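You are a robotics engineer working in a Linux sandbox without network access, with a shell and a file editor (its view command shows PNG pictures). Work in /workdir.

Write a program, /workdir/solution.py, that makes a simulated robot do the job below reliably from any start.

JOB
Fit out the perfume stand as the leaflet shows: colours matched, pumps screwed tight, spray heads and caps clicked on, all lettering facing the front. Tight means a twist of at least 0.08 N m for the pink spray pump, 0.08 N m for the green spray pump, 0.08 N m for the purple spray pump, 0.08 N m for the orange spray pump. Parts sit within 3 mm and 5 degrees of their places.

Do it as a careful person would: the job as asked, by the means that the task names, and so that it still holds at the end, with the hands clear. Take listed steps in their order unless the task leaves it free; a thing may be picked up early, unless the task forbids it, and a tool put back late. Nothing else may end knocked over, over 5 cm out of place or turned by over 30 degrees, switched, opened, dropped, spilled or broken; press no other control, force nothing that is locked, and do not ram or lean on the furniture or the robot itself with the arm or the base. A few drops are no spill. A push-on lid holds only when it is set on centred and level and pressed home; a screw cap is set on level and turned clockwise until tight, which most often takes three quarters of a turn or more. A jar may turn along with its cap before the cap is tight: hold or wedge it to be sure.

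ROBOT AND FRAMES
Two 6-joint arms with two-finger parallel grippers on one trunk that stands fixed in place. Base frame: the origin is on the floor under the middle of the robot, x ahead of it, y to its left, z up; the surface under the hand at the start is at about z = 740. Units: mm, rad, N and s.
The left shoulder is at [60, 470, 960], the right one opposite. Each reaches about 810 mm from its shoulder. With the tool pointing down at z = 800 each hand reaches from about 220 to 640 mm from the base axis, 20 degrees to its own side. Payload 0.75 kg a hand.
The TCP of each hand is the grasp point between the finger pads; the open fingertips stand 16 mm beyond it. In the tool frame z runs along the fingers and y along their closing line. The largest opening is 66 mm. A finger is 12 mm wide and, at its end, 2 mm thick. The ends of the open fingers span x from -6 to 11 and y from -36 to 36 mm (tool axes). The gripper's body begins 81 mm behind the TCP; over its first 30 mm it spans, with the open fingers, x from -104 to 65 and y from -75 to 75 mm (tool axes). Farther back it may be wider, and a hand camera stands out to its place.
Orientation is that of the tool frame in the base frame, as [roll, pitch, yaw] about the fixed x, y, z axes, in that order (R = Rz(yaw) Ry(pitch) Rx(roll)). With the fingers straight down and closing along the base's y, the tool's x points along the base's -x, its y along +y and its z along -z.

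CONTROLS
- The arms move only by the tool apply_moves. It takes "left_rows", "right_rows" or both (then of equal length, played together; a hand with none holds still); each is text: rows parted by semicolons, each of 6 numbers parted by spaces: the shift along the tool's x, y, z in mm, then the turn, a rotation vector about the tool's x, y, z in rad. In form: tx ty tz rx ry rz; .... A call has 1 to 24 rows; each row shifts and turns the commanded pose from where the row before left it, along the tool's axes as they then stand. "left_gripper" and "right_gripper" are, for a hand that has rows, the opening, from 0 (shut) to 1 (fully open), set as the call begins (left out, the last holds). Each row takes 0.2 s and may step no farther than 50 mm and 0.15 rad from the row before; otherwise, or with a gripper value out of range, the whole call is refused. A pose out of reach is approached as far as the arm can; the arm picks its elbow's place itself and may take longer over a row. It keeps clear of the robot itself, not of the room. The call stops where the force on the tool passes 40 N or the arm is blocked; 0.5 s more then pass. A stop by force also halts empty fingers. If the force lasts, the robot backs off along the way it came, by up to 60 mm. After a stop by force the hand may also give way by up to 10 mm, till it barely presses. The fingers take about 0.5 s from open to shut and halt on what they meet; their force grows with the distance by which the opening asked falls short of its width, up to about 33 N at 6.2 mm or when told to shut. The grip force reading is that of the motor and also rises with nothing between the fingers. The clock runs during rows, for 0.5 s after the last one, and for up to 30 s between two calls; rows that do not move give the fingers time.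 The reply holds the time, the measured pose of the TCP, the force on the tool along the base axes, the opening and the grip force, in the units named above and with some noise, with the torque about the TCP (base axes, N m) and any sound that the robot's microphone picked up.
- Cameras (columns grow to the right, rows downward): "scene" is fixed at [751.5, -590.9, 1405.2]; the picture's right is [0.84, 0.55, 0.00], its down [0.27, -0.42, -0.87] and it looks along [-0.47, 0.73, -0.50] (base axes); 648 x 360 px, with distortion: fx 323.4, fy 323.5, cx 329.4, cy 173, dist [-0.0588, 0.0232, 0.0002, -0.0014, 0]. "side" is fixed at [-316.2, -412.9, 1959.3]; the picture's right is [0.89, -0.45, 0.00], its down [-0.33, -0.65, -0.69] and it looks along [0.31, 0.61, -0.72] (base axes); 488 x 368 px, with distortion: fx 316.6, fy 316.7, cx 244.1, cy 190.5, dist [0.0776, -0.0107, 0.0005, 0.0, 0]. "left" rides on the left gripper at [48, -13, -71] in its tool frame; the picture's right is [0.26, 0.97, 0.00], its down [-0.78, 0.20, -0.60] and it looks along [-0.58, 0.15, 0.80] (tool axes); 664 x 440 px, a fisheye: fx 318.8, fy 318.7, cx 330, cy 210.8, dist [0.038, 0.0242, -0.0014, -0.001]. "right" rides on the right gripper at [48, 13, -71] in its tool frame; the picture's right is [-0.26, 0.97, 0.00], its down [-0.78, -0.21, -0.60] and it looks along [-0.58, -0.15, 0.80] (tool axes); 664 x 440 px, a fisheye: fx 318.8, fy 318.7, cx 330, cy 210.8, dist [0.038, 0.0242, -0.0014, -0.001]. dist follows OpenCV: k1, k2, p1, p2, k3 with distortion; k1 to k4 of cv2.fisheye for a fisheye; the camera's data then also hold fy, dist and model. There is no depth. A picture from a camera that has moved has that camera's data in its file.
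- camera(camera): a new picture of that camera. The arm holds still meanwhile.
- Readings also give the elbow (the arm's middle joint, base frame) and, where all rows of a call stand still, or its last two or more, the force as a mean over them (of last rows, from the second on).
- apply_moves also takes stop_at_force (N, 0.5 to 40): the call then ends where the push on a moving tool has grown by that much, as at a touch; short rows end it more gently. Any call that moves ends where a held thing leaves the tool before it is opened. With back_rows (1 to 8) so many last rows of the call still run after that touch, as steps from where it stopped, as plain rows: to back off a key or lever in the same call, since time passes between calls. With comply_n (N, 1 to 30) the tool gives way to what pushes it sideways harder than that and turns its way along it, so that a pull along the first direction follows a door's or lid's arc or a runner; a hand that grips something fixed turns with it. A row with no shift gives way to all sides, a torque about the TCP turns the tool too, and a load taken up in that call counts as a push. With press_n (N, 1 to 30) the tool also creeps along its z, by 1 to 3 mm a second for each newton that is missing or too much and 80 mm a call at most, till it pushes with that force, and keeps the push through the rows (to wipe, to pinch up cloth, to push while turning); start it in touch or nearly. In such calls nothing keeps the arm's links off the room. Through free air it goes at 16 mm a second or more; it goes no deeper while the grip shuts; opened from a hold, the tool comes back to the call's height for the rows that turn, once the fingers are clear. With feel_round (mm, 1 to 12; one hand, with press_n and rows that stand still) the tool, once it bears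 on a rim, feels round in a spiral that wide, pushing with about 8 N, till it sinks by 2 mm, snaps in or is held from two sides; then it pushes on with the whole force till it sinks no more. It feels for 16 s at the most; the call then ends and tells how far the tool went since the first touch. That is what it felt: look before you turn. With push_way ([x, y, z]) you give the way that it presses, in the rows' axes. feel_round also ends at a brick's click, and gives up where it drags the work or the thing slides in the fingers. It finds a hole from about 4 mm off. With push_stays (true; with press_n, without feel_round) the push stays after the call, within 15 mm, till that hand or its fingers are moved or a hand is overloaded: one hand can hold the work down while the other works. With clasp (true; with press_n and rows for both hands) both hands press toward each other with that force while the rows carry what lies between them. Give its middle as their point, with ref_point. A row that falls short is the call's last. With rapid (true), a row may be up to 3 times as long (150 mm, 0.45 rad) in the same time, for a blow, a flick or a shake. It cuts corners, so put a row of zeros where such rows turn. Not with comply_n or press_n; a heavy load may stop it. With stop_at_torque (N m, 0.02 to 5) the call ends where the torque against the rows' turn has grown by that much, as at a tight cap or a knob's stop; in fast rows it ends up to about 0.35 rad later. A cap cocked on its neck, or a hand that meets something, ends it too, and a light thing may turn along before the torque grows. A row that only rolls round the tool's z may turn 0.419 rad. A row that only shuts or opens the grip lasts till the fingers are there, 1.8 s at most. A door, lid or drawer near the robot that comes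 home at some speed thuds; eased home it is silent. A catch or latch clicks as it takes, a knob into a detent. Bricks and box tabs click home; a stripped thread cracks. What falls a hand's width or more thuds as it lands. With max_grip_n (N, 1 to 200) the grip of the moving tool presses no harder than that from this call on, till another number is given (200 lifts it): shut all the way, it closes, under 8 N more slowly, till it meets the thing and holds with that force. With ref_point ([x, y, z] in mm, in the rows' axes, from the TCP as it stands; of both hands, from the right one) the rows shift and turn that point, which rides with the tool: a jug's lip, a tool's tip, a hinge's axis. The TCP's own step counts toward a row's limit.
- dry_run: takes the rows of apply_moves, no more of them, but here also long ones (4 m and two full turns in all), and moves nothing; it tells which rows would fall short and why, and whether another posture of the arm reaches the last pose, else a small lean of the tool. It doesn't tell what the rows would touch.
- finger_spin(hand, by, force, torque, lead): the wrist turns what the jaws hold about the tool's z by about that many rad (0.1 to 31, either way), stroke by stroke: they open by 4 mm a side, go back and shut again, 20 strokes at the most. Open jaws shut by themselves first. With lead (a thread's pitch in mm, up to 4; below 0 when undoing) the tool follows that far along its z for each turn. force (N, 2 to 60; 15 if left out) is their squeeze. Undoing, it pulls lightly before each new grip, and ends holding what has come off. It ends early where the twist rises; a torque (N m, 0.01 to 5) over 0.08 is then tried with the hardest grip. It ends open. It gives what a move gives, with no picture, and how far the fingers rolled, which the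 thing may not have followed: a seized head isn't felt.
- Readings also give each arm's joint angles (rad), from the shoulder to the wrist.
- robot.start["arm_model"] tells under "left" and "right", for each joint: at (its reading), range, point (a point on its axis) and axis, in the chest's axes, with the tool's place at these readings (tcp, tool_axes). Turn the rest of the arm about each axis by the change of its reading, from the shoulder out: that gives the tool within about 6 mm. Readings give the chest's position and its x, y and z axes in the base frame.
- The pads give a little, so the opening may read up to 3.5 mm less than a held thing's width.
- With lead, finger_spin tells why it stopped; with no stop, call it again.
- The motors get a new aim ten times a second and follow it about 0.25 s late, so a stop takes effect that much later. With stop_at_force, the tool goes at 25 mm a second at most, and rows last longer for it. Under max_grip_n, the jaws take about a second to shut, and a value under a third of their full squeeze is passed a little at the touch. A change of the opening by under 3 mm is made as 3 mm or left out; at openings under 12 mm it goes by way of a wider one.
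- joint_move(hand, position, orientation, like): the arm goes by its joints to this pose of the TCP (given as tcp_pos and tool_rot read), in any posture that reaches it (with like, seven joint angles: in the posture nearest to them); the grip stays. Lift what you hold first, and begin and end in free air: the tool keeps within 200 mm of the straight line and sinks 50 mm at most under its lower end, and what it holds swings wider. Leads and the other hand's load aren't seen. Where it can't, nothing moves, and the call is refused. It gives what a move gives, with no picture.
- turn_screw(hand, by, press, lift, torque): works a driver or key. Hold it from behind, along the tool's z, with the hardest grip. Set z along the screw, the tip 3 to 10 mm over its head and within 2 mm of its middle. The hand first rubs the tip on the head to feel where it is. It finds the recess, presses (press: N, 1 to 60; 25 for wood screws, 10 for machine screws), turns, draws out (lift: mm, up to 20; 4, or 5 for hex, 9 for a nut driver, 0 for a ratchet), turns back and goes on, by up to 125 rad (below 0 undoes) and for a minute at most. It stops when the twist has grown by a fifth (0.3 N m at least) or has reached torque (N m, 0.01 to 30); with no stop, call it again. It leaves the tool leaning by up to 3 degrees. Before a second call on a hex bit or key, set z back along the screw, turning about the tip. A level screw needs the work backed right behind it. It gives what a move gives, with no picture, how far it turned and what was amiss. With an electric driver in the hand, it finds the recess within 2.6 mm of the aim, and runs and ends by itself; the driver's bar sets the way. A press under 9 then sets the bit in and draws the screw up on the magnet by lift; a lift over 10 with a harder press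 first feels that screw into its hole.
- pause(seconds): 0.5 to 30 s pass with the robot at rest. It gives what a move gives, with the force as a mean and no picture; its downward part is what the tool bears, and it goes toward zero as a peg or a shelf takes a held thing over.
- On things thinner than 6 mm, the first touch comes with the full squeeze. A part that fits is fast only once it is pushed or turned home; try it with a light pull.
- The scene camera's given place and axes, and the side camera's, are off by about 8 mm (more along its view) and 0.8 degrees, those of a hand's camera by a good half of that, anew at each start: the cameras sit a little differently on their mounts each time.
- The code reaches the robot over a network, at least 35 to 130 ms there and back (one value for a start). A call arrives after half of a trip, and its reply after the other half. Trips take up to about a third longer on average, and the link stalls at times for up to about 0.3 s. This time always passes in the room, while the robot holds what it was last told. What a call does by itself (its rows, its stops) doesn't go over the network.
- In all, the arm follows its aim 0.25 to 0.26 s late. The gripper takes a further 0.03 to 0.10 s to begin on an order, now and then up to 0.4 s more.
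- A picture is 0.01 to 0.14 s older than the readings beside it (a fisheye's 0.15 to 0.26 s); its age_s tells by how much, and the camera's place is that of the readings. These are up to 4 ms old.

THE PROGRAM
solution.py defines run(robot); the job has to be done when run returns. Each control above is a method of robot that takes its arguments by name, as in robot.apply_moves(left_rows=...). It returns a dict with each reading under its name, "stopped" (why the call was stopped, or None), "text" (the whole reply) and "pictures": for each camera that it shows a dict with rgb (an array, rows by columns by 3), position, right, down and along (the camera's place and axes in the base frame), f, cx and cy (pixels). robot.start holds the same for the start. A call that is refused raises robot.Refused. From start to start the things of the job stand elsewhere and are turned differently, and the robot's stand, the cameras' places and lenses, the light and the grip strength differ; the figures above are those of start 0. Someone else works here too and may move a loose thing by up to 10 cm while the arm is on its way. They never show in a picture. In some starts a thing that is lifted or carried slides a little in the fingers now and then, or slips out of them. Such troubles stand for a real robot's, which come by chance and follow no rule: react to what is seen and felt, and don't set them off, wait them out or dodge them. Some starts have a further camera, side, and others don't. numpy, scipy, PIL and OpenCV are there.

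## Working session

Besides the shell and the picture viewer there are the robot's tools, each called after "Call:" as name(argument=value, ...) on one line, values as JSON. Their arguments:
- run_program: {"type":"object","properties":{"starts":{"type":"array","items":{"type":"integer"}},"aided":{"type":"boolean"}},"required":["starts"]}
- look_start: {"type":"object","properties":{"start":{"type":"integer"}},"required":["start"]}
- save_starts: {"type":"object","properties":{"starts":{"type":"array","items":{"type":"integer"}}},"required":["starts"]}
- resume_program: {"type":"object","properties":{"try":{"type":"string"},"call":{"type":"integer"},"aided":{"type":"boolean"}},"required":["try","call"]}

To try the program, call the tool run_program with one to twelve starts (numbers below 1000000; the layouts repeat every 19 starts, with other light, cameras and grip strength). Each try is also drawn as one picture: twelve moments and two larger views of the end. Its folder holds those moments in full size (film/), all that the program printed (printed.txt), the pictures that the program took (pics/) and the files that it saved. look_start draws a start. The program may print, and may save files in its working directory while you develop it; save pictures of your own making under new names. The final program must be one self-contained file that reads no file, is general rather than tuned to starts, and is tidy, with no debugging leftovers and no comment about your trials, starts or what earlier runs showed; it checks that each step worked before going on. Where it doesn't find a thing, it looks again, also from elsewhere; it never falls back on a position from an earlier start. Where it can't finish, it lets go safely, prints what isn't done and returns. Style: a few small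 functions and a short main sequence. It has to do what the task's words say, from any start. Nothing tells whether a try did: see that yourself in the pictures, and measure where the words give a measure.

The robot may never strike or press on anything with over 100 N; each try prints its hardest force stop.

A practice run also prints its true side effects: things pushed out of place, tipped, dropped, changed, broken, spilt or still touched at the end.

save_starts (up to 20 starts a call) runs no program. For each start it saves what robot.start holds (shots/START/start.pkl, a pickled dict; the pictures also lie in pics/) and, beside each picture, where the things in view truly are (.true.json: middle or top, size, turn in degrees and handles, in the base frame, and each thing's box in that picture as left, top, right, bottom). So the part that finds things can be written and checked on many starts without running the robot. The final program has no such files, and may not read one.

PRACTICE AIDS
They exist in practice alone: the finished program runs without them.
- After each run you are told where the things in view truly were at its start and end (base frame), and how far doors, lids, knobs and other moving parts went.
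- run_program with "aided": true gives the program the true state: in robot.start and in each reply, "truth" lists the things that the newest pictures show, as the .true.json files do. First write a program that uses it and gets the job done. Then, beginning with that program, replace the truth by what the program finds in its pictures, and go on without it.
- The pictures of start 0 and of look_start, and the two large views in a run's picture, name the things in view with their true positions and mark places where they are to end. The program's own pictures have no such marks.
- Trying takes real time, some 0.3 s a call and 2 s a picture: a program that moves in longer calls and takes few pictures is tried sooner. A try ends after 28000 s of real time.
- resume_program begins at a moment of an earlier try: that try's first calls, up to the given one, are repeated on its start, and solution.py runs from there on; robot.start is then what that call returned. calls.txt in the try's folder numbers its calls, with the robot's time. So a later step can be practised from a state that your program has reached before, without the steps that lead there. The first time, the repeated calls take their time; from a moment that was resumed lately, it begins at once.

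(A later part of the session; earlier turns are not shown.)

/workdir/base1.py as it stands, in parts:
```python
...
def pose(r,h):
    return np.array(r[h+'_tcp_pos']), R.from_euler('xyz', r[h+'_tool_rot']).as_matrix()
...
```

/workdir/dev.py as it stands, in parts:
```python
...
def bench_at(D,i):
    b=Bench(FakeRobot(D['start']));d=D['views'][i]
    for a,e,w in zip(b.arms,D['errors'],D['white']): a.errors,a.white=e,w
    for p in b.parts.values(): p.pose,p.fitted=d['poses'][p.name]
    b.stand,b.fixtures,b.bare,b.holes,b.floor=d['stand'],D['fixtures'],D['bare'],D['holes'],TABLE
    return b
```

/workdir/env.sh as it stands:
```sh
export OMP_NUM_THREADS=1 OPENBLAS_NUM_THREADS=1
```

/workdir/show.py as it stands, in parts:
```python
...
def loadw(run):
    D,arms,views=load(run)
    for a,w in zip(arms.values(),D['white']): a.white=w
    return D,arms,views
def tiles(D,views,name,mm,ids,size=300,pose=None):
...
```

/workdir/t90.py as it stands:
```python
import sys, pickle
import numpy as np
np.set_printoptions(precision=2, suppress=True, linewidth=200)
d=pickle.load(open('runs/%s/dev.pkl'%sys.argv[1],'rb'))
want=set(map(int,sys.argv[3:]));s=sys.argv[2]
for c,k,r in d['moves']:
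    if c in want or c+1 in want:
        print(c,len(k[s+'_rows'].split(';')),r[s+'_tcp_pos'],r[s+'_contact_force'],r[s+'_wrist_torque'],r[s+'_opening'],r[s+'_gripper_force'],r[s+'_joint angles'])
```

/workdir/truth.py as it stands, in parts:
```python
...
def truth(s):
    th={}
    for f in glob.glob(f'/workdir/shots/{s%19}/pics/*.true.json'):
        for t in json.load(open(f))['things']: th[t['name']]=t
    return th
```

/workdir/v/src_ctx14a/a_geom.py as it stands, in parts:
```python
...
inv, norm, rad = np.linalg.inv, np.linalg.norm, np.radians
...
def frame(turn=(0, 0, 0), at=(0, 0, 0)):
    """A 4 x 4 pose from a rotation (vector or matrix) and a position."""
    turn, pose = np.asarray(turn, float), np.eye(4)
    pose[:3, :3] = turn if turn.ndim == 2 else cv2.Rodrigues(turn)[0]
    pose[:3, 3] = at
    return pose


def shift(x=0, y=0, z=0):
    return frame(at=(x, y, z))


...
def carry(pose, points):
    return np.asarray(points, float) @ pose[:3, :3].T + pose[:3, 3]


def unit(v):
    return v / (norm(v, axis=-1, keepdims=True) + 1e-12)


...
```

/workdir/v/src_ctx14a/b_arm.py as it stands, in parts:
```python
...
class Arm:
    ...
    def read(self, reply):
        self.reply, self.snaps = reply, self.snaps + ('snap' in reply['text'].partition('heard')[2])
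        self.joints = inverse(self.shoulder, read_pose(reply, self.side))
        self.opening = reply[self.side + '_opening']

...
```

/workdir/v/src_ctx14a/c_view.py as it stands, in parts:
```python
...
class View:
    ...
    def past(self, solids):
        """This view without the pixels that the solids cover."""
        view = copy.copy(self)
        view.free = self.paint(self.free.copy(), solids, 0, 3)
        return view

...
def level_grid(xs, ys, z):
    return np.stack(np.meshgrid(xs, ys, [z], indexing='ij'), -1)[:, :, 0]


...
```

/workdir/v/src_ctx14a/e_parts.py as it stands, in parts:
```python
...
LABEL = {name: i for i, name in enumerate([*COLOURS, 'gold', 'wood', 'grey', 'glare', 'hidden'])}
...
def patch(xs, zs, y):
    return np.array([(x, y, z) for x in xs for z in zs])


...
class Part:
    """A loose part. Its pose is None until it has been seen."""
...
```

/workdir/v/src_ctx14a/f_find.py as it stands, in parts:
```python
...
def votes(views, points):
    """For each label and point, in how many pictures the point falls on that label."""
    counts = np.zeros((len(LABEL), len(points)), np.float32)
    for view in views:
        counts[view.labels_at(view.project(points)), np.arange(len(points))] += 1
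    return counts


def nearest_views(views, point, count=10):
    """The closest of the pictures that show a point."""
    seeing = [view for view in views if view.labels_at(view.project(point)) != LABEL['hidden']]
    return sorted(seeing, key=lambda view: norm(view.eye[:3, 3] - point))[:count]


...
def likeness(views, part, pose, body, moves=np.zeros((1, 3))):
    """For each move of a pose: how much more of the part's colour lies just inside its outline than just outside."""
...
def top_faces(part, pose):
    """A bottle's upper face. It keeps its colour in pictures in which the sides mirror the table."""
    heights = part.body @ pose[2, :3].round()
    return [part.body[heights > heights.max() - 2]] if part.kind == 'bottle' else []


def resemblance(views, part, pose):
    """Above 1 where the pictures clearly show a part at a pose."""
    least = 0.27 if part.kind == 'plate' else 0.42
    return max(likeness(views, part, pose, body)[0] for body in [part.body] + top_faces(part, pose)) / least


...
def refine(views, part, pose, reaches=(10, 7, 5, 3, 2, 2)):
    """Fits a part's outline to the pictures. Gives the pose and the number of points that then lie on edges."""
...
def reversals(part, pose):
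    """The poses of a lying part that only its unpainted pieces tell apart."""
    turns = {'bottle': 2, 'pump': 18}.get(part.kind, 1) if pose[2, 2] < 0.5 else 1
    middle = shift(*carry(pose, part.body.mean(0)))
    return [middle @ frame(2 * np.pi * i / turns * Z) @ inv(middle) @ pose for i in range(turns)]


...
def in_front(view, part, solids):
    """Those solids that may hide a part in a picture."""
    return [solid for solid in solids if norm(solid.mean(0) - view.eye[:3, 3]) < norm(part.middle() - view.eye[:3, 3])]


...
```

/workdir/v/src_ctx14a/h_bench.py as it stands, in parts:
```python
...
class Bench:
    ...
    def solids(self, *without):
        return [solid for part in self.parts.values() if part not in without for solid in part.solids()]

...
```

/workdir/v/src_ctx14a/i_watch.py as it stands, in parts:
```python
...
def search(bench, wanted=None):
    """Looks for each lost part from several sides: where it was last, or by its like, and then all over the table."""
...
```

```bash
cd /workdir && . ./env.sh && python - <<'EOF'
import glob,numpy as np
v=np.array([list(map(float,l.split()[8:11])) for f in glob.glob('runs/032_*/trace.txt') for l in open(f) if ' TWIST ' in l])
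print(v.std(0),np.corrcoef(v.T).round(2),np.sort(v.mean(1))[:12].round(3),v.mean(1).std(),len(v))
fr=[float(l.split()[5]) for f in glob.glob('runs/03[12]_*/trace.txt')+glob.glob('runs/027_*/trace.txt') for l in open(f) if ' stroke 30' in l]
print(np.mean(fr),np.std(fr),len(fr))
EOF
awk '/TRANSFER purple bottle/{n++} n==1' runs/032_start224/trace.txt | cut -c1-150 | head -24;  awk '/TRANSFER purple bottle/{n++} n==1' runs/031_start224/trace.txt | cut -c1-150 | head -14; timeout 200 python t90.py 032_start224 left 130 131 132; timeout 300 python show.py 032_start224:purple_bottle:130:42,43,44,45,60,61
```

```text
[0.07398831 0.08129544 0.07572079] [[ 1.   -0.37  0.64]
 [-0.37  1.   -0.29]
 [ 0.64 -0.29  1.  ]] [0.067 0.097 0.107 0.107 0.117 0.12  0.123 0.123 0.123 0.127 0.127 0.13 ] 0.043456566951705015 97
0.03873873873873873 0.02916610142413782 111
c123 t208 v42 TRANSFER purple bottle left lean [14.7 15. ] False [375.   30.9 755.9]
c127 t214 v44 locate purple bottle [ 3.21  0.22 -2.18] [-0.01  0.26 -0.44] 1.31
c129 t217 v44 lead [-2.09  0.55 16.98]
c130 t218 v44 glide [ 5.42 -3.35 -5.27] [-0.66  0.57  0.08]
c131 t219 v44 glide [ 1.75 -0.66 -8.07] [ 0.88 -0.05  3.48]
c132 t220 v44 glide [-5.89  0.74 -7.75] [ 2.75 -0.49  3.5 ]
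c134 t223 v44 lead [-1.87  0.15 18.06]
c135 t224 v44 glide [ 5.75 -0.7  -6.28] [-0.64  0.26  0.27]
c136 t225 v44 glide [ 1.88 -2.22 -8.16] [ 2.   -0.26  3.16]
c137 t226 v44 glide [-5.29  0.67 -3.06] [ 3.43 -0.53  3.67]
c139 t228 v44 lead [-0.52  0.73 18.29]
c140 t230 v44 glide [ -0.76  -1.73 -10.28] [-1.44 -0.94  0.02]
c141 t231 v44 glide [ 6.94  2.16 -4.44] [ 2.09 -1.12  3.51]
c142 t232 v44 glide [-5.54  1.52 -5.32] [ 2.79 -1.02  3.81]
c144 t234 v44 lead [-2.36  0.25 17.89]
c145 t236 v44 glide [ 6.18 -0.34 -6.14] [-0.12  0.07 -0.21]
c146 t236 v44 glide [ 1.82 -0.16 -7.64] [ 1.51 -0.05  3.69]
c147 t238 v44 glide [-6.21 -1.2  -6.49] [ 3.76 -0.39  3.5 ]
c148 t239 v44 TROUBLE the left hand did not get to its place 
c151 t243 v44 plan 17.20
c113 t201 v40 TRANSFER purple bottle left lean [19.84 20.  ] False [290.45 -14.8  755.9 ]
c117 t207 v42 locate purple bottle [ 2.93  0.76 -1.35] [-0.06  0.92  0.27] 1.41
c119 t210 v42 lead [-0.68  0.64 18.17]
c120 t212 v42 glide [ -0.66  -1.94 -10.17] [ 0.02  0.35 -0.01]
c121 t213 v42 glide [ 5.15 -1.07 -4.08] [-1.03  0.5  -1.21]
c122 t215 v42 grip 31.40 24.20
c125 t221 v43 hold purple bottle [-1.07  0.45 -0.38] [0.39 0.67 0.47] [ 0.27  0.17  0.19  0.04 -0.01 -0.03 -0.06 -0.05 -0.06] 187 31.40
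c127 t223 v44 hold purple bottle [-1.05  0.42 -0.36] [0.56 0.13 0.77] [ 0.31  0.16  0.16  0.08 -0.01 -0.03 -0.02 -0.04 -0.06] 179 31.40
c128 t224 v44 lead [-0.59  0.61 18.83]
c129 t225 v44 glide [  1.99   1.33 -10.83] [ 0.85  0.76 -0.71]
c130 t226 v44 glide [-0.79 -6.09 -3.59] [ 0.84 -0.57  1.96]
c131 t227 v44 glide [-2.05  3.24 -3.63] [ 1.04 -1.46  2.15]
c132 t228 v44 push 2 3.19 (0.00 0.10 13.40) 0
c136 t233 v44 inspect purple bottle False [ 0.    0.   -5.14 -5.94]
129 1 [592.6, 392.0, 779.7] [4.7, -0.7, 4.1] [-0.03, 0.29, 0.04] 44.0 0.1 [0.138, 0.721, 0.0, 1.466, 0.033, 0.698, -0.04]
130 3 [593.2, 392.1, 770.8] [-15.3, 2.2, 3.7] [-0.05, 0.01, 0.03] 44.0 0.1 [0.138, 0.745, 0.0, 1.452, 0.031, 0.702, -0.04]
131 3 [595.7, 391.4, 766.2] [-14.6, 3.9, 8.5] [-0.09, 0.4, -0.03] 44.0 0.1 [0.138, 0.761, 0.0, 1.438, 0.031, 0.696, -0.04]
132 2 [597.5, 391.1, 765.7] [5.8, 0.1, 15.4] [-0.32, 0.57, -0.17] 43.8 0.1 [0.138, 0.757, 0.0, 1.452, 0.031, 0.665, -0.04]
```

View /workdir/v/show.png

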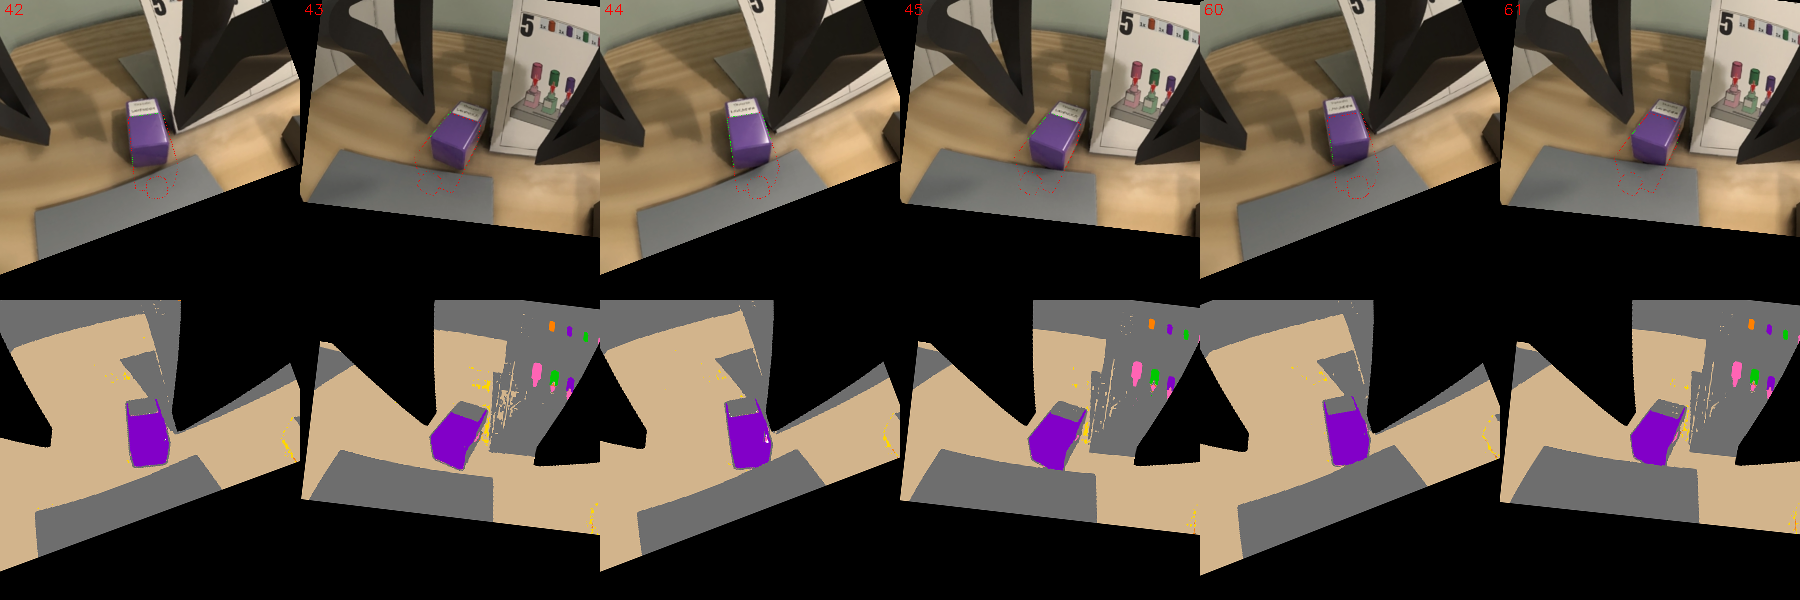

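```bash
cd /workdir && cat src/f_find.py
```

```text
# ---------------------------------------------------------------- finding parts

WORKSPACE = np.array([(170, -560, TABLE + 2), (760, 600, TABLE + 84)])
TRAY_TOP, RACK_TOP, VOXEL = 748.0, 801.0, 4.0


def votes(views, points):
    """For each label and point, in how many pictures the point falls on that label."""
    counts = np.zeros((len(LABEL), len(points)), np.float32)
    for view in views:
        counts[view.labels_at(view.project(points)), np.arange(len(points))] += 1
    return counts


def nearest_views(views, point, count=10):
    """The closest of the pictures that show a point."""
    seeing = [view for view in views if view.labels_at(view.project(point)) != LABEL['hidden']]
    return sorted(seeing, key=lambda view: norm(view.eye[:3, 3] - point))[:count]


def outside(solids, points):
    """How far points lie outside the nearest of some convex solids."""
    faces = [ConvexHull(corners).equations for corners in solids]
    return np.min([(points @ face[:, :3].T + face[:, 3]).max(1) for face in faces], 0, initial=99)


def voxels(low, high, step):
    return np.stack(np.meshgrid(*[np.arange(a, b, step) for a, b in zip(low, high)]), -1).reshape(-1, 3)


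def trust_for(colour):
    """How much each label says about a colour. Glare and other colours may merely hide it."""
    return np.array([{colour: 1, 'wood': 1, 'grey': 1, 'hidden': 0}.get(name, 0.4) for name in LABEL])


def coloured(counts, colour):
    return counts[LABEL[colour]] > 0.45 * trust_for(colour) @ counts + 0.6


def clumps(points, radius, count):
    """The middles of the largest heaps of points, seen from above."""
    middles = []
    while len(points) > 2 and len(middles) < count:
        tree = cKDTree(points[:, :2])
        near, far = (tree.query_ball_point(points[:, :2], r, return_length=True) for r in (radius, 2 * radius))
        densest = points[np.argmax(near - 0.3 * far)]
        heap = norm(points[:, :2] - densest[:2], axis=1) < 1.3 * radius
        middles.append(points[heap].mean(0))
        points = points[norm(points[:, :2] - middles[-1][:2], axis=1) > 1.5 * radius]
    return middles


def postures(kind):
    """The ways in which a part may stand or lie, with the heights of its origin, leaving out those that look alike."""
    floors = np.array([TABLE, TRAY_TOP, STAND_TOP])
    if kind in PLATE_FORMS:
        return [(frame(rad(yaw) * Z), np.r_[floors, TRAY_TOP + 8] if kind == 'slab' else floors) for yaw in range(0, 180, 3)]
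    standing = range(0, 90, 15) if kind == 'bottle' else [0]
    lying = range(0, 360, 20) if kind == 'pump' else range(0, 180, 15)
    tipped = frame(rad(99 if kind == 'pump' else 90) * X)
    radius = -carry(tipped, PIECES[kind][0][0])[:, 2].min()
    return ([(frame(rad(yaw) * Z), [RACK_TOP] if kind == 'pump' else floors) for yaw in standing]
            + [(frame(rad(yaw) * Z) @ tipped, floors + radius) for yaw in lying])


def likeness(views, part, pose, body, moves=np.zeros((1, 3))):
    """For each move of a pose: how much more of the part's colour lies just inside its outline than just outside."""
    total, weight = np.zeros(len(moves)), np.zeros(len(moves))
    colour = np.array([{part.colour: 1, 'glare': 0.4}.get(name, 0) for name in LABEL])
    trust = trust_for(part.colour)
    body, middle = carry(pose, body), carry(pose, body.mean(0))
    for view in views:
        hull = cv2.convexHull(view.project(body).astype(np.float32))[:, 0]
        loop = np.vstack([hull, hull[:1]])
        length = np.r_[0, np.cumsum(norm(np.diff(loop, axis=0), axis=1))]
        rim = np.column_stack([np.interp(np.arange(36) * length[-1] / 36, length, side) for side in loop.T])
        out = unit(np.roll(rim, -1, 0) - np.roll(rim, 1, 0))[:, ::-1] * [1, -1]
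        rim = rim + (view.project(middle + moves) - view.project(middle))[:, None]
        for gap in np.array([1, 1.5]) + np.array([0.1, 0.3]) * cv2.contourArea(hull) / length[-1]:
            inner, outer = view.labels_at(rim - gap * out), view.labels_at(rim + gap * out)
            seen = trust[inner] * (outer != LABEL['hidden'])
            total, weight = total + (seen * (colour[inner] - colour[outer])).sum(1), weight + seen.sum(1)
    return total / (weight + 20)


def guesses(views, part, points):
    """For each heap of coloured points, the pose in which a part looks most like it. The best comes first."""
    found, size = [], np.ptp(part.body, axis=0).max()
    span = np.linspace(-1, 1, 9) * min(4 + size / 5, 16)
    for middle in clumps(points, size / 2, 10):
        near, tries = nearest_views(views, middle, 8), []
        for turn, heights in postures(part.kind):
            pose = shift(*(middle - carry(turn, part.body.mean(0)))[:2], heights[0]) @ turn
            moves = np.array(list(itertools.product(span, span, np.subtract(heights, heights[0]))))
            scores = likeness(near, part, pose, part.body, moves)
            tries.append((scores.max(), shift(*moves[scores.argmax()]) @ pose))
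        found.append(max(tries, key=lambda guess: guess[0]))
    return [pose for _, pose in sorted(found, key=lambda guess: -guess[0])]


def top_faces(part, pose):
    """A bottle's upper face. It keeps its colour in pictures in which the sides mirror the table."""
    heights = part.body @ pose[2, :3].round()
    return [part.body[heights > heights.max() - 2]] if part.kind == 'bottle' else []


def resemblance(views, part, pose):
    """Above 1 where the pictures clearly show a part at a pose."""
    least = 0.27 if part.kind == 'plate' else 0.42
    return max(likeness(views, part, pose, body)[0] for body in [part.body] + top_faces(part, pose)) / least


def slid_lengthwise(views, pose):
    """Moves the name plate to where the yellow of its upper edge ends. Its outline hardly tells that."""
    slides, steps = np.arange(-16, 16.1, 0.5), 0
    for view, end in itertools.product(views, (1, -1)):
        image, free = view.from_above(carry(pose, np.add.outer(slides, (59 * end, 61 * end))[..., None] * X + 22 * Z))
        steps += free.all(1) * np.maximum((image[:, 0] - image[:, 1]) @ [1, 1, -2], 0)
    return pose @ shift(slides[np.argmax(steps - 0.01 * abs(slides))])


def refine(views, part, pose, reaches=(10, 7, 5, 3, 2, 2)):
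    """Fits a part's outline to the pictures. Gives the pose and the number of points that then lie on edges."""
    tilt, pieces = (0.002, part.top) if abs(pose[2, 2]) > 0.99 else (0.08 if part.kind == 'pump' else 0.01, part.pieces)
    models = [pieces] + [[(face, True), pieces[1]] for face in top_faces(part, pose)]
    tilts = (0.001, 0.05) if part.kind == 'slab' else (tilt, tilt)
    pose, edges, _ = fit(part_edges(views, part.colour, *models), pose, [*tilts, 0.12, 4, 4, 1.5], reaches,
                         frame(yaw_of(pose) * Z, carry(pose, part.body.mean(0))))
    return slid_lengthwise(views, pose) if part.kind == 'plate' else pose, sum(marks.hits().sum() for marks in edges)


def reversals(part, pose):
    """The poses of a lying part that only its unpainted pieces tell apart."""
    turns = {'bottle': 2, 'pump': 18}.get(part.kind, 1) if pose[2, 2] < 0.5 else 1
    middle = shift(*carry(pose, part.body.mean(0)))
    return [middle @ frame(2 * np.pi * i / turns * Z) @ inv(middle) @ pose for i in range(turns)]


def sighting(views, part, kind, points):
    """Looks for a part in one form. Gives the number of its outline's points that lie on edges, the form and the pose."""
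    part.take_form(kind)
    for guess in guesses(views, part, points)[:2]:
        near = nearest_views(views, carry(guess, part.body.mean(0)), 8)
        pose = max((refine(near[:5], part, pose, (8, 5, 3)) for pose in reversals(part, guess)), key=lambda found: found[1])[0]
        pose, hits = refine(near, part, pose)
        DBG.append((part.name, kind, round(resemblance(near, part, pose), 2), hits, len(near)))
        if resemblance(near, part, pose) > 1:
            return hits, kind, pose
    return -1, kind, None


def recognise(views, part, points):
    """Gives a part the pose at which the pictures show it, or None. Once it has been handled, the name plate may lie flat."""
    forms = PLATE_FORMS if part.kind in PLATE_FORMS and part.moves else [part.kind]
    _, kind, part.pose = max((sighting(views, part, kind, points) for kind in forms), key=lambda found: found[0])
    part.take_form(kind)
    if part.pose is not None:
        part.searches, part.evidence = 0, expectation(part)


def mottling(part, light):
    """How uneven the light is over a part's mark. Letters make it ripple along the name plate."""
    if part.kind in PLATE_FORMS:
        along = light.reshape(-1, 4).mean(1)
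        return np.median(abs(gaussian_filter1d(along, 1) - gaussian_filter1d(along, 4)))
    plane = np.c_[part.mark.points, np.ones(len(light))]
    return np.std(light - plane @ np.linalg.lstsq(plane, light, rcond=None)[0])


def mark_shows(view, part, pose):
    """From -1 to 1: how surely a picture shows a part's mark where this pose has it."""
    points = carry(pose, part.mark.points)
    towards = view.eye[:3, 3] - points.mean(0)
    facing = unit(towards) @ pose[:3, :3] @ part.mark.facing
    pixels = view.project(points)
    labels = view.labels_at(pixels)
    if facing < 0.2 or (labels == LABEL['hidden']).mean() > 0.1:
        return 0
    weight, own = min(facing * part.mark.size * 27 / norm(towards), 1) ** 2, labels == LABEL[part.colour]
    if part.kind == 'bottle':
        label = part.mark.points[:, 2] > 35
        return weight * own[~label].mean() ** 2 * (1 - 2 * own[label].mean())
    light = np.log(sample(view.image, pixels[None])[0].mean(1) + 10)
    return weight * (own.mean() > 0.35) * np.clip(2 * mottling(part, light) / part.mark.contrast - 2, -(part.kind != 'slab'), 1)


def in_front(view, part, solids):
    """Those solids that may hide a part in a picture."""
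    return [solid for solid in solids if norm(solid.mean(0) - view.eye[:3, 3]) < norm(part.middle() - view.eye[:3, 3])]


def turn_right_way(views, part, others):
    """Adds what the pictures tell about a part's mark, and takes the likeliest look-alike pose. Tells if that is another."""
    for view in views:
        clear = view.past(in_front(view, part, others))
        part.evidence += [mark_shows(clear, part, pose) for pose in part.alike()]
    best = np.argmax(part.evidence + 0.01 * (np.arange(part.mark.count) == 0))
    part.pose, part.evidence = part.alike()[best], np.roll(part.evidence, -best)
    return best > 0


def expectation(part):
    """Before a mark is seen: standing parts are likely upright, and a plate likely faces the robot.

    A slab that shows no lettering lies face down, and has likely kept its heading as it fell.
    """
    if part.kind == 'slab':
        return np.array([pose[:3, 0] @ part.last[:3, 0] / 4 for pose in part.alike()])
    likely = {'plate': -X / 4, 'bottle': 0 * X}.get(part.kind, -Z / 2)
    return np.array([pose[:3, :3] @ part.mark.facing @ likely for pose in part.alike()])


def find_parts(views, parts, known, low=WORKSPACE[0], high=WORKSPACE[1]):
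    """Looks for parts, the largest first. Known are the solids that they cannot be in, by colour."""
    points = voxels(np.maximum(low, WORKSPACE[0]), np.minimum(high, WORKSPACE[1]), VOXEL)
    counts = votes(views, points)
    for colour in {part.colour for part in parts}:
        left, taken = points[coloured(counts, colour)], list(known.get(colour, []))
        left = left[outside(known[None], left) > 3]
        for part in sorted((part for part in parts if part.colour == colour), key=lambda part: -ConvexHull(part.body).volume):
            clear = [view.past(taken) for view in views]
            left = left[coloured(votes(clear, left), colour)]
            recognise(clear, part, left)
            taken += part.solids()


def find_leaflet(views):
    """The leaflet as a flight of solids. Its dark print lies on a plane that leans away from the robot."""
    points = voxels((380, -520, TABLE + 30), (900, 620, TABLE + 290), 6.0)
    seen, dark = np.zeros((2, len(points)))
    for view in views:
        light, pixels = view.image.mean(2), view.project(points)
        ink = light < 0.7 * cv2.morphologyEx(light, cv2.MORPH_CLOSE, np.ones((25, 25)))
        column, row = np.clip(pixels + 0.5, 0, np.subtract(light.shape[::-1], 1)).astype(int).T
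        seen, dark = seen + view.free[row, column], dark + view.free[row, column] * ink[row, column]
    points = points[(dark > 0.7 * seen + 1) & (points[:, 2] > TABLE + 85)]
    planes = [frame(rad(yaw) * Z, TABLE * Z) @ frame(rad(20) * Y) for yaw in range(-30, 31)]
    depths = [np.sort(carry(inv(plane), points)[:, 0]) for plane in planes]
    crowds = np.array([np.searchsorted(d, d + 8) - np.searchsorted(d, d - 8) for d in depths])
    if not crowds.size or crowds.max() < 30:
        return []
    i, j = np.unravel_index(crowds.argmax(), crowds.shape)
    local = carry(inv(planes[i]), points)
    print_on = np.sort(local[abs(local[:, 0] - depths[i][j]) < 8, 1])
    first = np.argmax(np.searchsorted(print_on, print_on + 410) - np.arange(len(print_on)))
    side = print_on[(print_on >= print_on[first]) & (print_on < print_on[first] + 410)]
    foot = frame(yaw_of(planes[i]) * Z) @ shift(depths[i][j] / np.cos(rad(20)), (side[0] + side[-1]) / 2)
    DBG.append((crowds.max(), len(points), side[-1] - side[0]))
    half = 235 - (side[-1] - side[0] - 380) / 2
    return [carry(foot, block(70 - 0.18 * z, half, TABLE, TABLE + z + 15) + (64 + 0.18 * z) * X) for z in range(0, 300, 15)]


def bare_table(views):
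    """Spots with room round them where the pictures show the bare table."""
    grid = level_grid(np.arange(200, 700, 5.0), np.arange(-450, 551, 5.0), TABLE)
    seen, bare = np.zeros((2, *grid.shape[:2]))
    for view in views:
        labels, light = view.labels_at(view.project(grid)), view.from_above(grid)[0].mean(2)
        bare += np.isin(labels, [LABEL['wood'], LABEL['glare']]) & (light > 0.6 * np.percentile(view.image.mean(2), 85))
        seen += labels != LABEL['hidden']
    spare = 5 * cv2.distanceTransform(np.pad(bare > 0.5 * seen + 0.5, 1).astype(np.uint8), cv2.DIST_L2, 5)[1:-1, 1:-1]
    spots = []
    for point in sorted(grid[spare > 28], key=lambda point: abs(point[1])):
        if all(norm(point - other) > 35 + abs(point[1]) / 5 for other in spots):
            spots.append(point)
    return spots
```

```bash
cd /workdir && . ./env.sh && cat > t91.py <<'EOF'
# lying bottles in surveys: believed vs true pose
import pickle,glob,sys,re,numpy as np
from truth import truth
for f in sorted(sum((glob.glob('runs/%s_*/trace.txt'%r) for r in sys.argv[1:]),[])):
    n=int(f.split('start')[1].split('/')[0])
    txt=[l for l in open(f)]
    st=None
    for l in txt:
        if 'SURVEYED' in l: break
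        m=re.search(r'identify (\w+) bottle \(\[(.*?)\] \[(.*?)\]\)',l)
        if m:
            p,ax=[np.array(list(map(float,x.split()))) for x in m.group(2,3)]
            if ax[2]<.5:
                t=[x for x in truth(n%19).values() if x['name']==m.group(1)+' perfume bottle'][0]
                yaw=np.radians(t['yaw']);mid=p+35*ax
                d=mid[:2]-t['centre'][:2]
                print(f[5:-10],n%19,m.group(1),np.round(d,0),'axis',round(np.degrees(np.arctan2(ax[1],ax[0]))),'true yaw',t['yaw'],'  <<<<' if np.hypot(*d)>12 else '')
EOF
cat truth.py; timeout 200 python t91.py 022 023 024 025 027 031 032 > /tmp/ly.txt; wc -l /tmp/ly.txt; grep '<<<' /tmp/ly.txt; grep ' 15 purple' /tmp/ly.txt
```

```text
import json,glob,numpy as np
def truth(s):
    th={}
    for f in glob.glob(f'/workdir/shots/{s%19}/pics/*.true.json'):
        for t in json.load(open(f))['things']: th[t['name']]=t
    return th
72 /tmp/ly.txt
022_start113 18 green [13. -3.] axis -99 true yaw 82.0   <<<<
022_start113 18 purple [14. -3.] axis 20 true yaw -69.0   <<<<
023_start129 15 purple [-25.   9.] axis -10 true yaw -100.0   <<<<
024_start170 18 green [13. -3.] axis -99 true yaw 82.0   <<<<
024_start170 18 purple [14. -3.] axis 20 true yaw -69.0   <<<<
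025_start186 15 purple [-25.   9.] axis -9 true yaw -100.0   <<<<
027_start208 18 green [14. -2.] axis -98 true yaw 82.0   <<<<
027_start208 18 purple [13. -2.] axis 20 true yaw -69.0   <<<<
031_start224 15 purple [-25.   9.] axis -10 true yaw -100.0   <<<<
031_start227 18 green [12. -3.] axis -99 true yaw 82.0   <<<<
031_start227 18 purple [12. -3.] axis 20 true yaw -69.0   <<<<
032_start224 15 purple [-37.  11.] axis 171 true yaw -100.0   <<<<
023_start129 15 purple [-25.   9.] axis -10 true yaw -100.0   <<<<
025_start186 15 purple [-25.   9.] axis -9 true yaw -100.0   <<<<
031_start224 15 purple [-25.   9.] axis -10 true yaw -100.0   <<<<
032_start224 15 purple [-37.  11.] axis 171 true yaw -100.0   <<<<
```

```bash
cd /workdir && . ./env.sh && cat > t92.py <<'EOF'
from show import *
run=sys.argv[1]
D,arms,views=loadw(run)
sv=[v for v in views if v.tag=='survey']
part=Part('bottle','purple')
i0=next(i for i,v in enumerate(D['views']) if v['tag']=='work')
P=D['views'][i0]['poses']['purple bottle'][0]
T=frame(rad(-10)*Z,(637+1,382+5,756))@frame(rad(90)*Y)@shift(z=-35)
near=nearest_views(sv,carry(T,part.body.mean(0)),8)
print([v.index for v in near])
for name,p in (('believed',P),('true',T)):
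    q,h=refine(near,part,p)
    print(name,p[:3,3],p[:3,2],likeness(near,part,p,part.body),likeness(near,part,p,top_faces(part,p)[0]),'refined',q[:3,3],q[:3,2],h,likeness(near,part,q,part.body),resemblance(near,part,q))
for d in range(-40,21,5):
    p=T@shift(z=d);print(d,likeness(near,part,p,part.body),likeness(near,part,p,top_faces(part,p)[0]),[refine(near[:5],part,x,(8,5,3))[1] for x in reversals(part,p)])
cv2.imwrite('v/show.png',tiles(D,views,'purple bottle',70,[v.index for v in near],220,refine(near,part,T)[0]))
EOF
timeout 300 python t92.py 032_start224
```

```text
[22, 19, 18, 20, 1, 17, 2, 13]
believed [634.35 388.39 756.58] [-0.99  0.16  0.01] [0.45] [0.36] refined [634.65 388.82 756.15] [-0.99  0.16  0.01] 211 [0.46] 1.092436974789916
true [603.53 393.08 756.  ] [ 0.98 -0.17  0.  ] [0.33] [0.2] refined [600.51 395.25 756.18] [ 0.98 -0.19 -0.01] 223 [0.34] 0.8104282175297864
-40 [0.16] [0.1] [np.int64(160), np.int64(66)]
-35 [0.24] [0.16] [np.int64(157), np.int64(151)]
-30 [0.36] [0.31] [np.int64(156), np.int64(154)]
-25 [0.43] [0.33] [np.int64(159), np.int64(152)]
-20 [0.4] [0.21] [np.int64(99), np.int64(153)]
-15 [0.33] [0.17] [np.int64(143), np.int64(127)]
-10 [0.29] [0.19] [np.int64(163), np.int64(152)]
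-5 [0.29] [0.25] [np.int64(161), np.int64(163)]
0 [0.33] [0.2] [np.int64(154), np.int64(164)]
5 [0.29] [0.15] [np.int64(153), np.int64(140)]
10 [0.22] [0.13] [np.int64(115), np.int64(135)]
15 [0.18] [0.11] [np.int64(102), np.int64(122)]
20 [0.14] [0.09] [np.int64(93), np.int64(85)]
```

View /workdir/v/show.png

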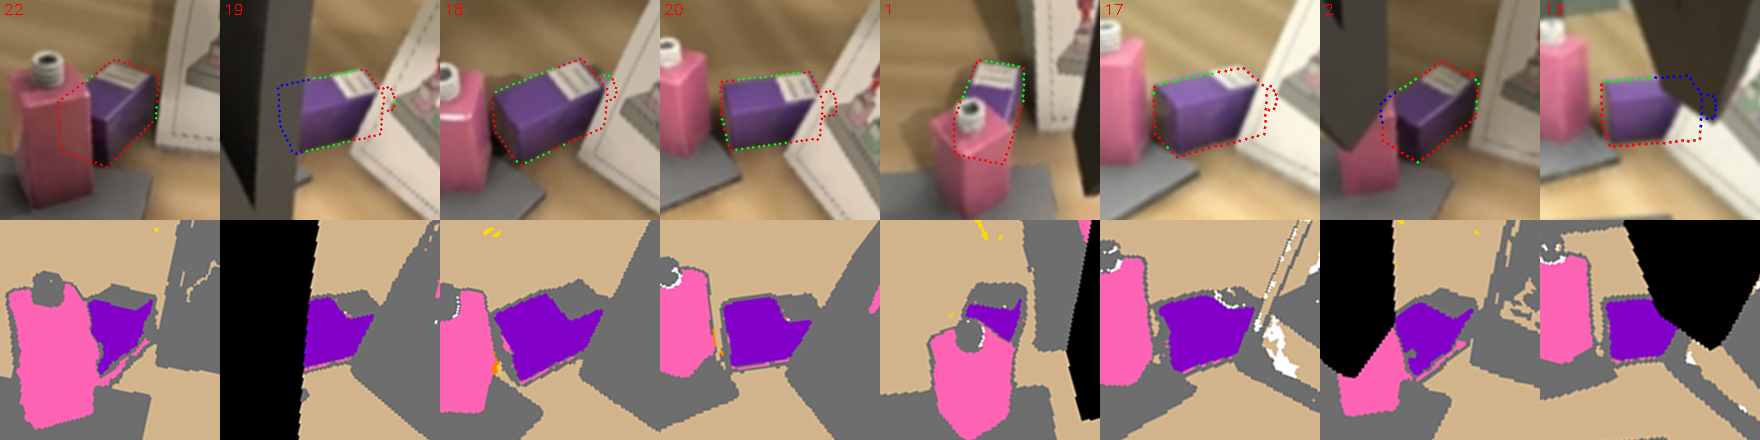

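```bash
cd /workdir && . ./env.sh && cat > t93.py <<'EOF'
from show import *
def paint_shown(views, part, pose):
    """How well the faces of a bottle show its colour at a pose. One of its sides has the label on its upper half."""
    side, end = patch(range(-12, 13, 8), range(4, 56, 5), -15.9), level_grid(range(-12, 13, 8), range(-12, 13, 8), 0).reshape(-1, 3)
    faces = [(pose @ frame(k * np.pi / 2 * Z), side, -Y) for k in range(4)] + [(pose, end, -Z), (pose, end + 58.2 * Z, Z)]
    score, excused = 0, [0]
    for turned, points, facing in faces:
        spots = carry(turned, points)
        counts = votes([view for view in views if unit(view.eye[:3, 3] - spots.mean(0)) @ turned[:3, :3] @ facing > 0.25], spots)
        missing = counts[LABEL['wood']] + counts[LABEL['grey']]
        score += counts[LABEL[part.colour]].sum() - missing.sum()
        excused.append(missing[(points[:, 2] > 33) & (points[:, 1] == -15.9)].sum())
    return score + max(excused)
run=sys.argv[1];col=sys.argv[2]
D,arms,views=loadw(run)
sv=[v for v in views if v.tag=='survey']
part=Part('bottle',col)
i0=next(i for i,v in enumerate(D['views']) if v['tag']=='work')
T=frame(rad(-10)*Z,(637+1,382+5,756))@frame(rad(90)*Y)@shift(z=-35)
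near=nearest_views(sv,carry(T,part.body.mean(0)),8)
for vs in (near,[views[int(i)] for i in sys.argv[3:]]):
  for d in range(-40,21,5):
    p=T@shift(z=d);print(d,[paint_shown(vs,part,x) for x in reversals(part,p)],end=' | ')
  print()
EOF
timeout 300 python t93.py 032_start224 purple 42 43; timeout 300 python t93.py 025_start186 purple; grep -n "def level_grid" -A4 src/*.py; grep -n "def past" -A14 src/c_view.py
```

```text
-40 [np.float32(87.0), np.float32(85.0)] | -35 [np.float32(130.0), np.float32(150.0)] | -30 [np.float32(177.0), np.float32(211.0)] | -25 [np.float32(216.0), np.float32(248.0)] | -20 [np.float32(212.0), np.float32(235.0)] | -15 [np.float32(215.0), np.float32(207.0)] | -10 [np.float32(214.0), np.float32(169.0)] | -5 [np.float32(201.0), np.float32(119.0)] | 0 [np.float32(195.0), np.float32(87.0)] | 5 [np.float32(127.0), np.float32(20.0)] | 10 [np.float32(56.0), np.float32(-51.0)] | 15 [np.float32(-14.0), np.float32(-98.0)] | 20 [np.float32(-113.0), np.float32(-170.0)] | 
-40 [np.float32(-10.0), np.float32(19.0)] | -35 [np.float32(6.0), np.float32(29.0)] | -30 [np.float32(22.0), np.float32(37.0)] | -25 [np.float32(38.0), np.float32(46.0)] | -20 [np.float32(42.0), np.float32(39.0)] | -15 [np.float32(51.0), np.float32(41.0)] | -10 [np.float32(60.0), np.float32(41.0)] | -5 [np.float32(79.0), np.float32(53.0)] | 0 [np.float32(85.0), np.float32(52.0)] | 5 [np.float32(71.0), np.float32(36.0)] | 10 [np.float32(52.0), np.float32(22.0)] | 15 [np.float32(37.0), np.float32(12.0)] | 20 [np.float32(22.0), np.float32(3.0)] | 
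-40 [np.float32(86.0), np.float32(97.0)] | -35 [np.float32(127.0), np.float32(164.0)] | -30 [np.float32(176.0), np.float32(228.0)] | -25 [np.float32(216.0), np.float32(269.0)] | -20 [np.float32(219.0), np.float32(260.0)] | -15 [np.float32(226.0), np.float32(224.0)] | -10 [np.float32(233.0), np.float32(188.0)] | -5 [np.float32(232.0), np.float32(149.0)] | 0 [np.float32(207.0), np.float32(100.0)] | 5 [np.float32(143.0), np.float32(31.0)] | 10 [np.float32(63.0), np.float32(-42.0)] | 15 [np.float32(-32.0), np.float32(-113.0)] | 20 [np.float32(-107.0), np.float32(-161.0)] | 
-40 [np.float32(0.0), np.float32(0.0)] | -35 [np.float32(0.0), np.float32(0.0)] | -30 [np.float32(0.0), np.float32(0.0)] | -25 [np.float32(0.0), np.float32(0.0)] | -20 [np.float32(0.0), np.float32(0.0)] | -15 [np.float32(0.0), np.float32(0.0)] | -10 [np.float32(0.0), np.float32(0.0)] | -5 [np.float32(0.0), np.float32(0.0)] | 0 [np.float32(0.0), np.float32(0.0)] | 5 [np.float32(0.0), np.float32(0.0)] | 10 [np.float32(0.0), np.float32(0.0)] | 15 [np.float32(0.0), np.float32(0.0)] | 20 [np.float32(0.0), np.float32(0.0)] | 
src/c_view.py:91:def level_grid(xs, ys, z):
src/c_view.py-92-    return np.stack(np.meshgrid(xs, ys, [z], indexing='ij'), -1)[:, :, 0]
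src/c_view.py-93-
src/c_view.py-94-
src/c_view.py-95-def least_squares(residuals, sigma, scale, rounds=3, start=None):
57:    def past(self, solids):
58-        """This view without the pixels that the solids cover."""
59-        view = copy.copy(self)
60-        view.free = self.paint(self.free.copy(), solids, 0, 3)
61-        return view
62-
63-    def lens(self, points, zoom=None):
64-        off = np.hypot(points[..., 0], points[..., 1]) + 1e-9
65-        angle = np.minimum(np.arctan2(off, points[..., 2]), 1.6)
66-        scale = angle * np.polyval(self.bend, angle ** 2) / off * (1 + (self.arm.errors[15] if zoom is None else zoom))
67-        return points[..., :2] * scale[..., None] * self.focal + self.centre
68-
69-    def project(self, points):
70-        return self.lens(carry(inv(self.eye), points))
71-
```

```bash
cd /workdir && . ./env.sh && cat > t94.py <<'EOF'
from show import *
exec(open('t93.py').read().split('run=sys')[0])
run=sys.argv[1]
D,arms,views=loadw(run)
for e in D['log']:
    if e[0]=='DBG' or e[3][0]!='locate' or 'bottle' not in e[3][1]: continue
    i=e[2]-1;name=e[3][1];P=D['views'][i]['poses'][name][0]
    if P[2,2]>.5: continue
    b=bench_at(D,i);part=b.parts['bottle',name.split()[0]]
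    vs=[v.past(in_front(v,part,b.solids(part))) for v in views[i-1:i+1]]
    t=D['views'][i]['truth'].get(name.replace(' ',' perfume '))
    res=[]
    for R in reversals(part,P):
        sl=np.arange(-30,31,5);sc=[paint_shown(vs,part,R@shift(z=s)) for s in sl];k=np.argmax(sc-0.01*abs(sl))
        q,h=refine(vs,part,R@shift(z=sl[k]))
        res.append('slide %3d  %3.0f (at0 %3.0f) hits %3d ref %3.0f'%(sl[k],sc[k],sc[6],h,paint_shown(vs,part,q)))
    ok=t and np.cos(np.arctan2(P[1,2],P[0,2])-rad(t['yaw']+90))
    print(run,i,name.split()[0].ljust(6),'dir %2.0f'%ok,'|',' | '.join(res))
EOF
for r in runs/027_* runs/031_* runs/032_start224 runs/025_start186; do timeout 200 python t94.py $(basename $r); done 2>&1 | cut -c1-150
```

```text
027_start192 39 green  dir -1 | slide -10   57 (at0  46) hits 218 ref  60 | slide  10   54 (at0  33) hits 221 ref  60
027_start193 50 orange dir -1 | slide   0   79 (at0  79) hits 344 ref  79 | slide   0   68 (at0  68) hits 260 ref  65
027_start193 54 orange dir -1 | slide -10   92 (at0  87) hits 242 ref  94 | slide  10  103 (at0  87) hits 250 ref 107
027_start196 44 purple dir -1 | slide -30  -30 (at0 -64) hits   0 ref -30 | slide  10  -48 (at0 -64) hits   0 ref -48
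027_start196 53 purple dir -1 | slide  15   80 (at0  59) hits 250 ref  72 | slide  10   65 (at0  60) hits 286 ref  52
027_start196 58 purple dir -1 | slide -10   68 (at0  59) hits 203 ref  71 | slide  10   89 (at0  64) hits 201 ref  92
027_start199 47 purple dir -1 | slide   5   85 (at0  68) hits 369 ref  77 | slide  -5   80 (at0  69) hits 334 ref  81
027_start199 51 purple dir -1 | slide   5   64 (at0  63) hits 447 ref  80 | slide   0   68 (at0  68) hits 249 ref  81
027_start200 38 green  dir -1 | slide   0   70 (at0  70) hits 454 ref  64 | slide   5   80 (at0  78) hits 298 ref  66
027_start200 50 purple dir  1 | slide   0   56 (at0  56) hits 566 ref  56 | slide  20   59 (at0  41) hits 293 ref  56
027_start200 53 purple dir  1 | slide  -5   52 (at0  48) hits 381 ref  50 | slide  20   48 (at0  17) hits 117 ref  39
027_start200 79 orange dir -1 | slide   0   80 (at0  80) hits 529 ref  80 | slide   0   81 (at0  81) hits 371 ref  81
027_start201 47 purple dir  1 | slide  10   65 (at0  34) hits 282 ref  60 | slide  15   50 (at0  32) hits 285 ref  55
027_start201 50 purple dir  1 | slide  -5   54 (at0  43) hits 431 ref  49 | slide  20   50 (at0  26) hits 221 ref  36
027_start203 50 orange dir  1 | slide  -5   45 (at0  38) hits 400 ref  42 | slide  10   40 (at0  32) hits 205 ref  37
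027_start203 53 orange dir  1 | slide   0   47 (at0  47) hits 347 ref  52 | slide  20   46 (at0  22) hits  86 ref  34
027_start207 42 purple dir  1 | slide   0   56 (at0  56) hits 534 ref  56 | slide  15   56 (at0  48) hits 258 ref  56
027_start207 45 purple dir  1 | slide   0   31 (at0  31) hits 499 ref  32 | slide  25   12 (at0  -7) hits 166 ref   8
027_start208 36 green  dir  0 | slide   0   88 (at0  88) hits 500 ref  88 | slide   0   88 (at0  88) hits 403 ref  88
027_start208 48 purple dir  1 | slide   0   61 (at0  61) hits 546 ref  56 | slide  25   56 (at0  38) hits 292 ref  56
027_start208 52 purple dir  1 | slide  -5   44 (at0  40) hits 510 ref  23 | slide  30   38 (at0  21) hits 169 ref  31
031_start211 45 green  dir -1 | slide   5   53 (at0  33) hits 416 ref  20 | slide  10   59 (at0  32) hits 182 ref  63
031_start211 70 green  dir -0 | slide -10   85 (at0  83) hits 277 ref  84 | slide  15   92 (at0  83) hits 232 ref  97
031_start211 106 green  dir  0 | slide  -5   80 (at0  64) hits 482 ref  66 | slide  10   77 (at0  66) hits 321 ref  66
031_start214 30 pink   dir -1 | slide   0   76 (at0  76) hits 594 ref  76 | slide   0   76 (at0  76) hits 461 ref  76
031_start214 74 orange dir -1 | slide   0   68 (at0  68) hits 308 ref  68 | slide   0   65 (at0  65) hits 301 ref  65
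031_start214 78 orange dir -1 | slide   0   71 (at0  71) hits 445 ref  70 | slide   0   79 (at0  79) hits 305 ref  79
031_start216 44 purple dir  0 | slide   0   88 (at0  88) hits 463 ref  88 | slide   0   88 (at0  88) hits 406 ref  88
031_start216 48 purple dir  0 | slide   0   86 (at0  86) hits 370 ref  86 | slide   5   88 (at0  87) hits 233 ref  89
031_start217 41 purple dir -0 | slide   0   86 (at0  86) hits 494 ref  86 | slide   0   85 (at0  85) hits 447 ref  85
031_start217 44 purple dir -0 | slide   0   94 (at0  94) hits 429 ref  94 | slide   0   92 (at0  92) hits 286 ref  94
031_start218 55 purple dir -1 | slide   5   70 (at0  60) hits 331 ref  57 | slide  -5   70 (at0  69) hits 302 ref  61
031_start218 59 purple dir -1 | slide   5   88 (at0  84) hits 421 ref  85 | slide  -5   86 (at0  82) hits 273 ref  85
031_start219 38 green  dir -1 | slide   5   70 (at0  67) hits 427 ref  72 | slide   5   78 (at0  75) hits 263 ref  74
031_start219 48 purple dir  1 | slide   0   56 (at0  56) hits 477 ref  56 | slide   0   51 (at0  51) hits 411 ref  56
031_start219 51 purple dir  1 | slide   0   51 (at0  51) hits 515 ref  56 | slide  25   37 (at0  18) hits 177 ref  36
031_start220 47 purple dir  1 | slide   0   34 (at0  34) hits 397 ref  33 | slide  20   47 (at0   5) hits 256 ref  43
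031_start220 50 purple dir  1 | slide -10   54 (at0  47) hits 462 ref  39 | slide  20   40 (at0  23) hits 222 ref  18
031_start223 36 green  dir  1 | slide  -5   51 (at0  49) hits 392 ref  48 | slide  20   47 (at0  23) hits  79 ref  51
031_start224 41 purple dir  1 | slide  25   85 (at0  42) hits 328 ref  88 | slide   0   49 (at0  49) hits 286 ref  50
031_start224 46 purple dir  1 | slide  20   49 (at0  10) hits 445 ref  53 | slide   0   48 (at0  48) hits 142 ref  46
031_start227 36 green  dir  0 | slide   0   88 (at0  88) hits 548 ref  88 | slide   0   88 (at0  88) hits 470 ref  88
031_start227 48 purple dir  1 | slide  -5   60 (at0  56) hits 574 ref  55 | slide  25   54 (at0  36) hits 300 ref  54
031_start227 51 purple dir  1 | slide   0   56 (at0  56) hits 603 ref  56 | slide  20   56 (at0  33) hits 198 ref  48
032_start224 43 purple dir -1 | slide   0   44 (at0  44) hits 245 ref  47 | slide  25   80 (at0  28) hits 343 ref  88
032_start224 45 purple dir -1 | slide   0   46 (at0  46) hits 247 ref  44 | slide  25   80 (at0  34) hits 331 ref  81
032_start224 61 purple dir -1 | slide -25   62 (at0  42) hits 246 ref  56 | slide  25   91 (at0  28) hits 293 ref  84
032_start224 63 purple dir -1 | slide -25   64 (at0  41) hits 257 ref  52 | slide  25   88 (at0  22) hits 264 ref  84
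032_start224 79 purple dir -1 | slide -25   60 (at0  42) hits 253 ref  48 | slide  25   89 (at0  29) hits 255 ref  84
032_start224 81 purple dir -1 | slide -25   54 (at0  40) hits 251 ref  46 | slide  30   84 (at0  22) hits 245 ref  84
032_start224 83 purple dir -1 | slide  -5   61 (at0  54) hits 277 ref  61 | slide  25   65 (at0  24) hits 259 ref  67
032_start224 85 purple dir -1 | slide   0   60 (at0  60) hits 274 ref  60 | slide  25   61 (at0  33) hits 285 ref  69
025_start186 41 purple dir  1 | slide  25   80 (at0  33) hits 304 ref  88 | slide   0   44 (at0  44) hits 249 ref  47
025_start186 45 purple dir  1 | slide  20   56 (at0   6) hits 393 ref  53 | slide  -5   51 (at0  49) hits 117 ref  56
025_start186 58 purple dir -1 | slide   0   72 (at0  72) hits 353 ref  69 | slide   5   68 (at0  66) hits 224 ref  68
```

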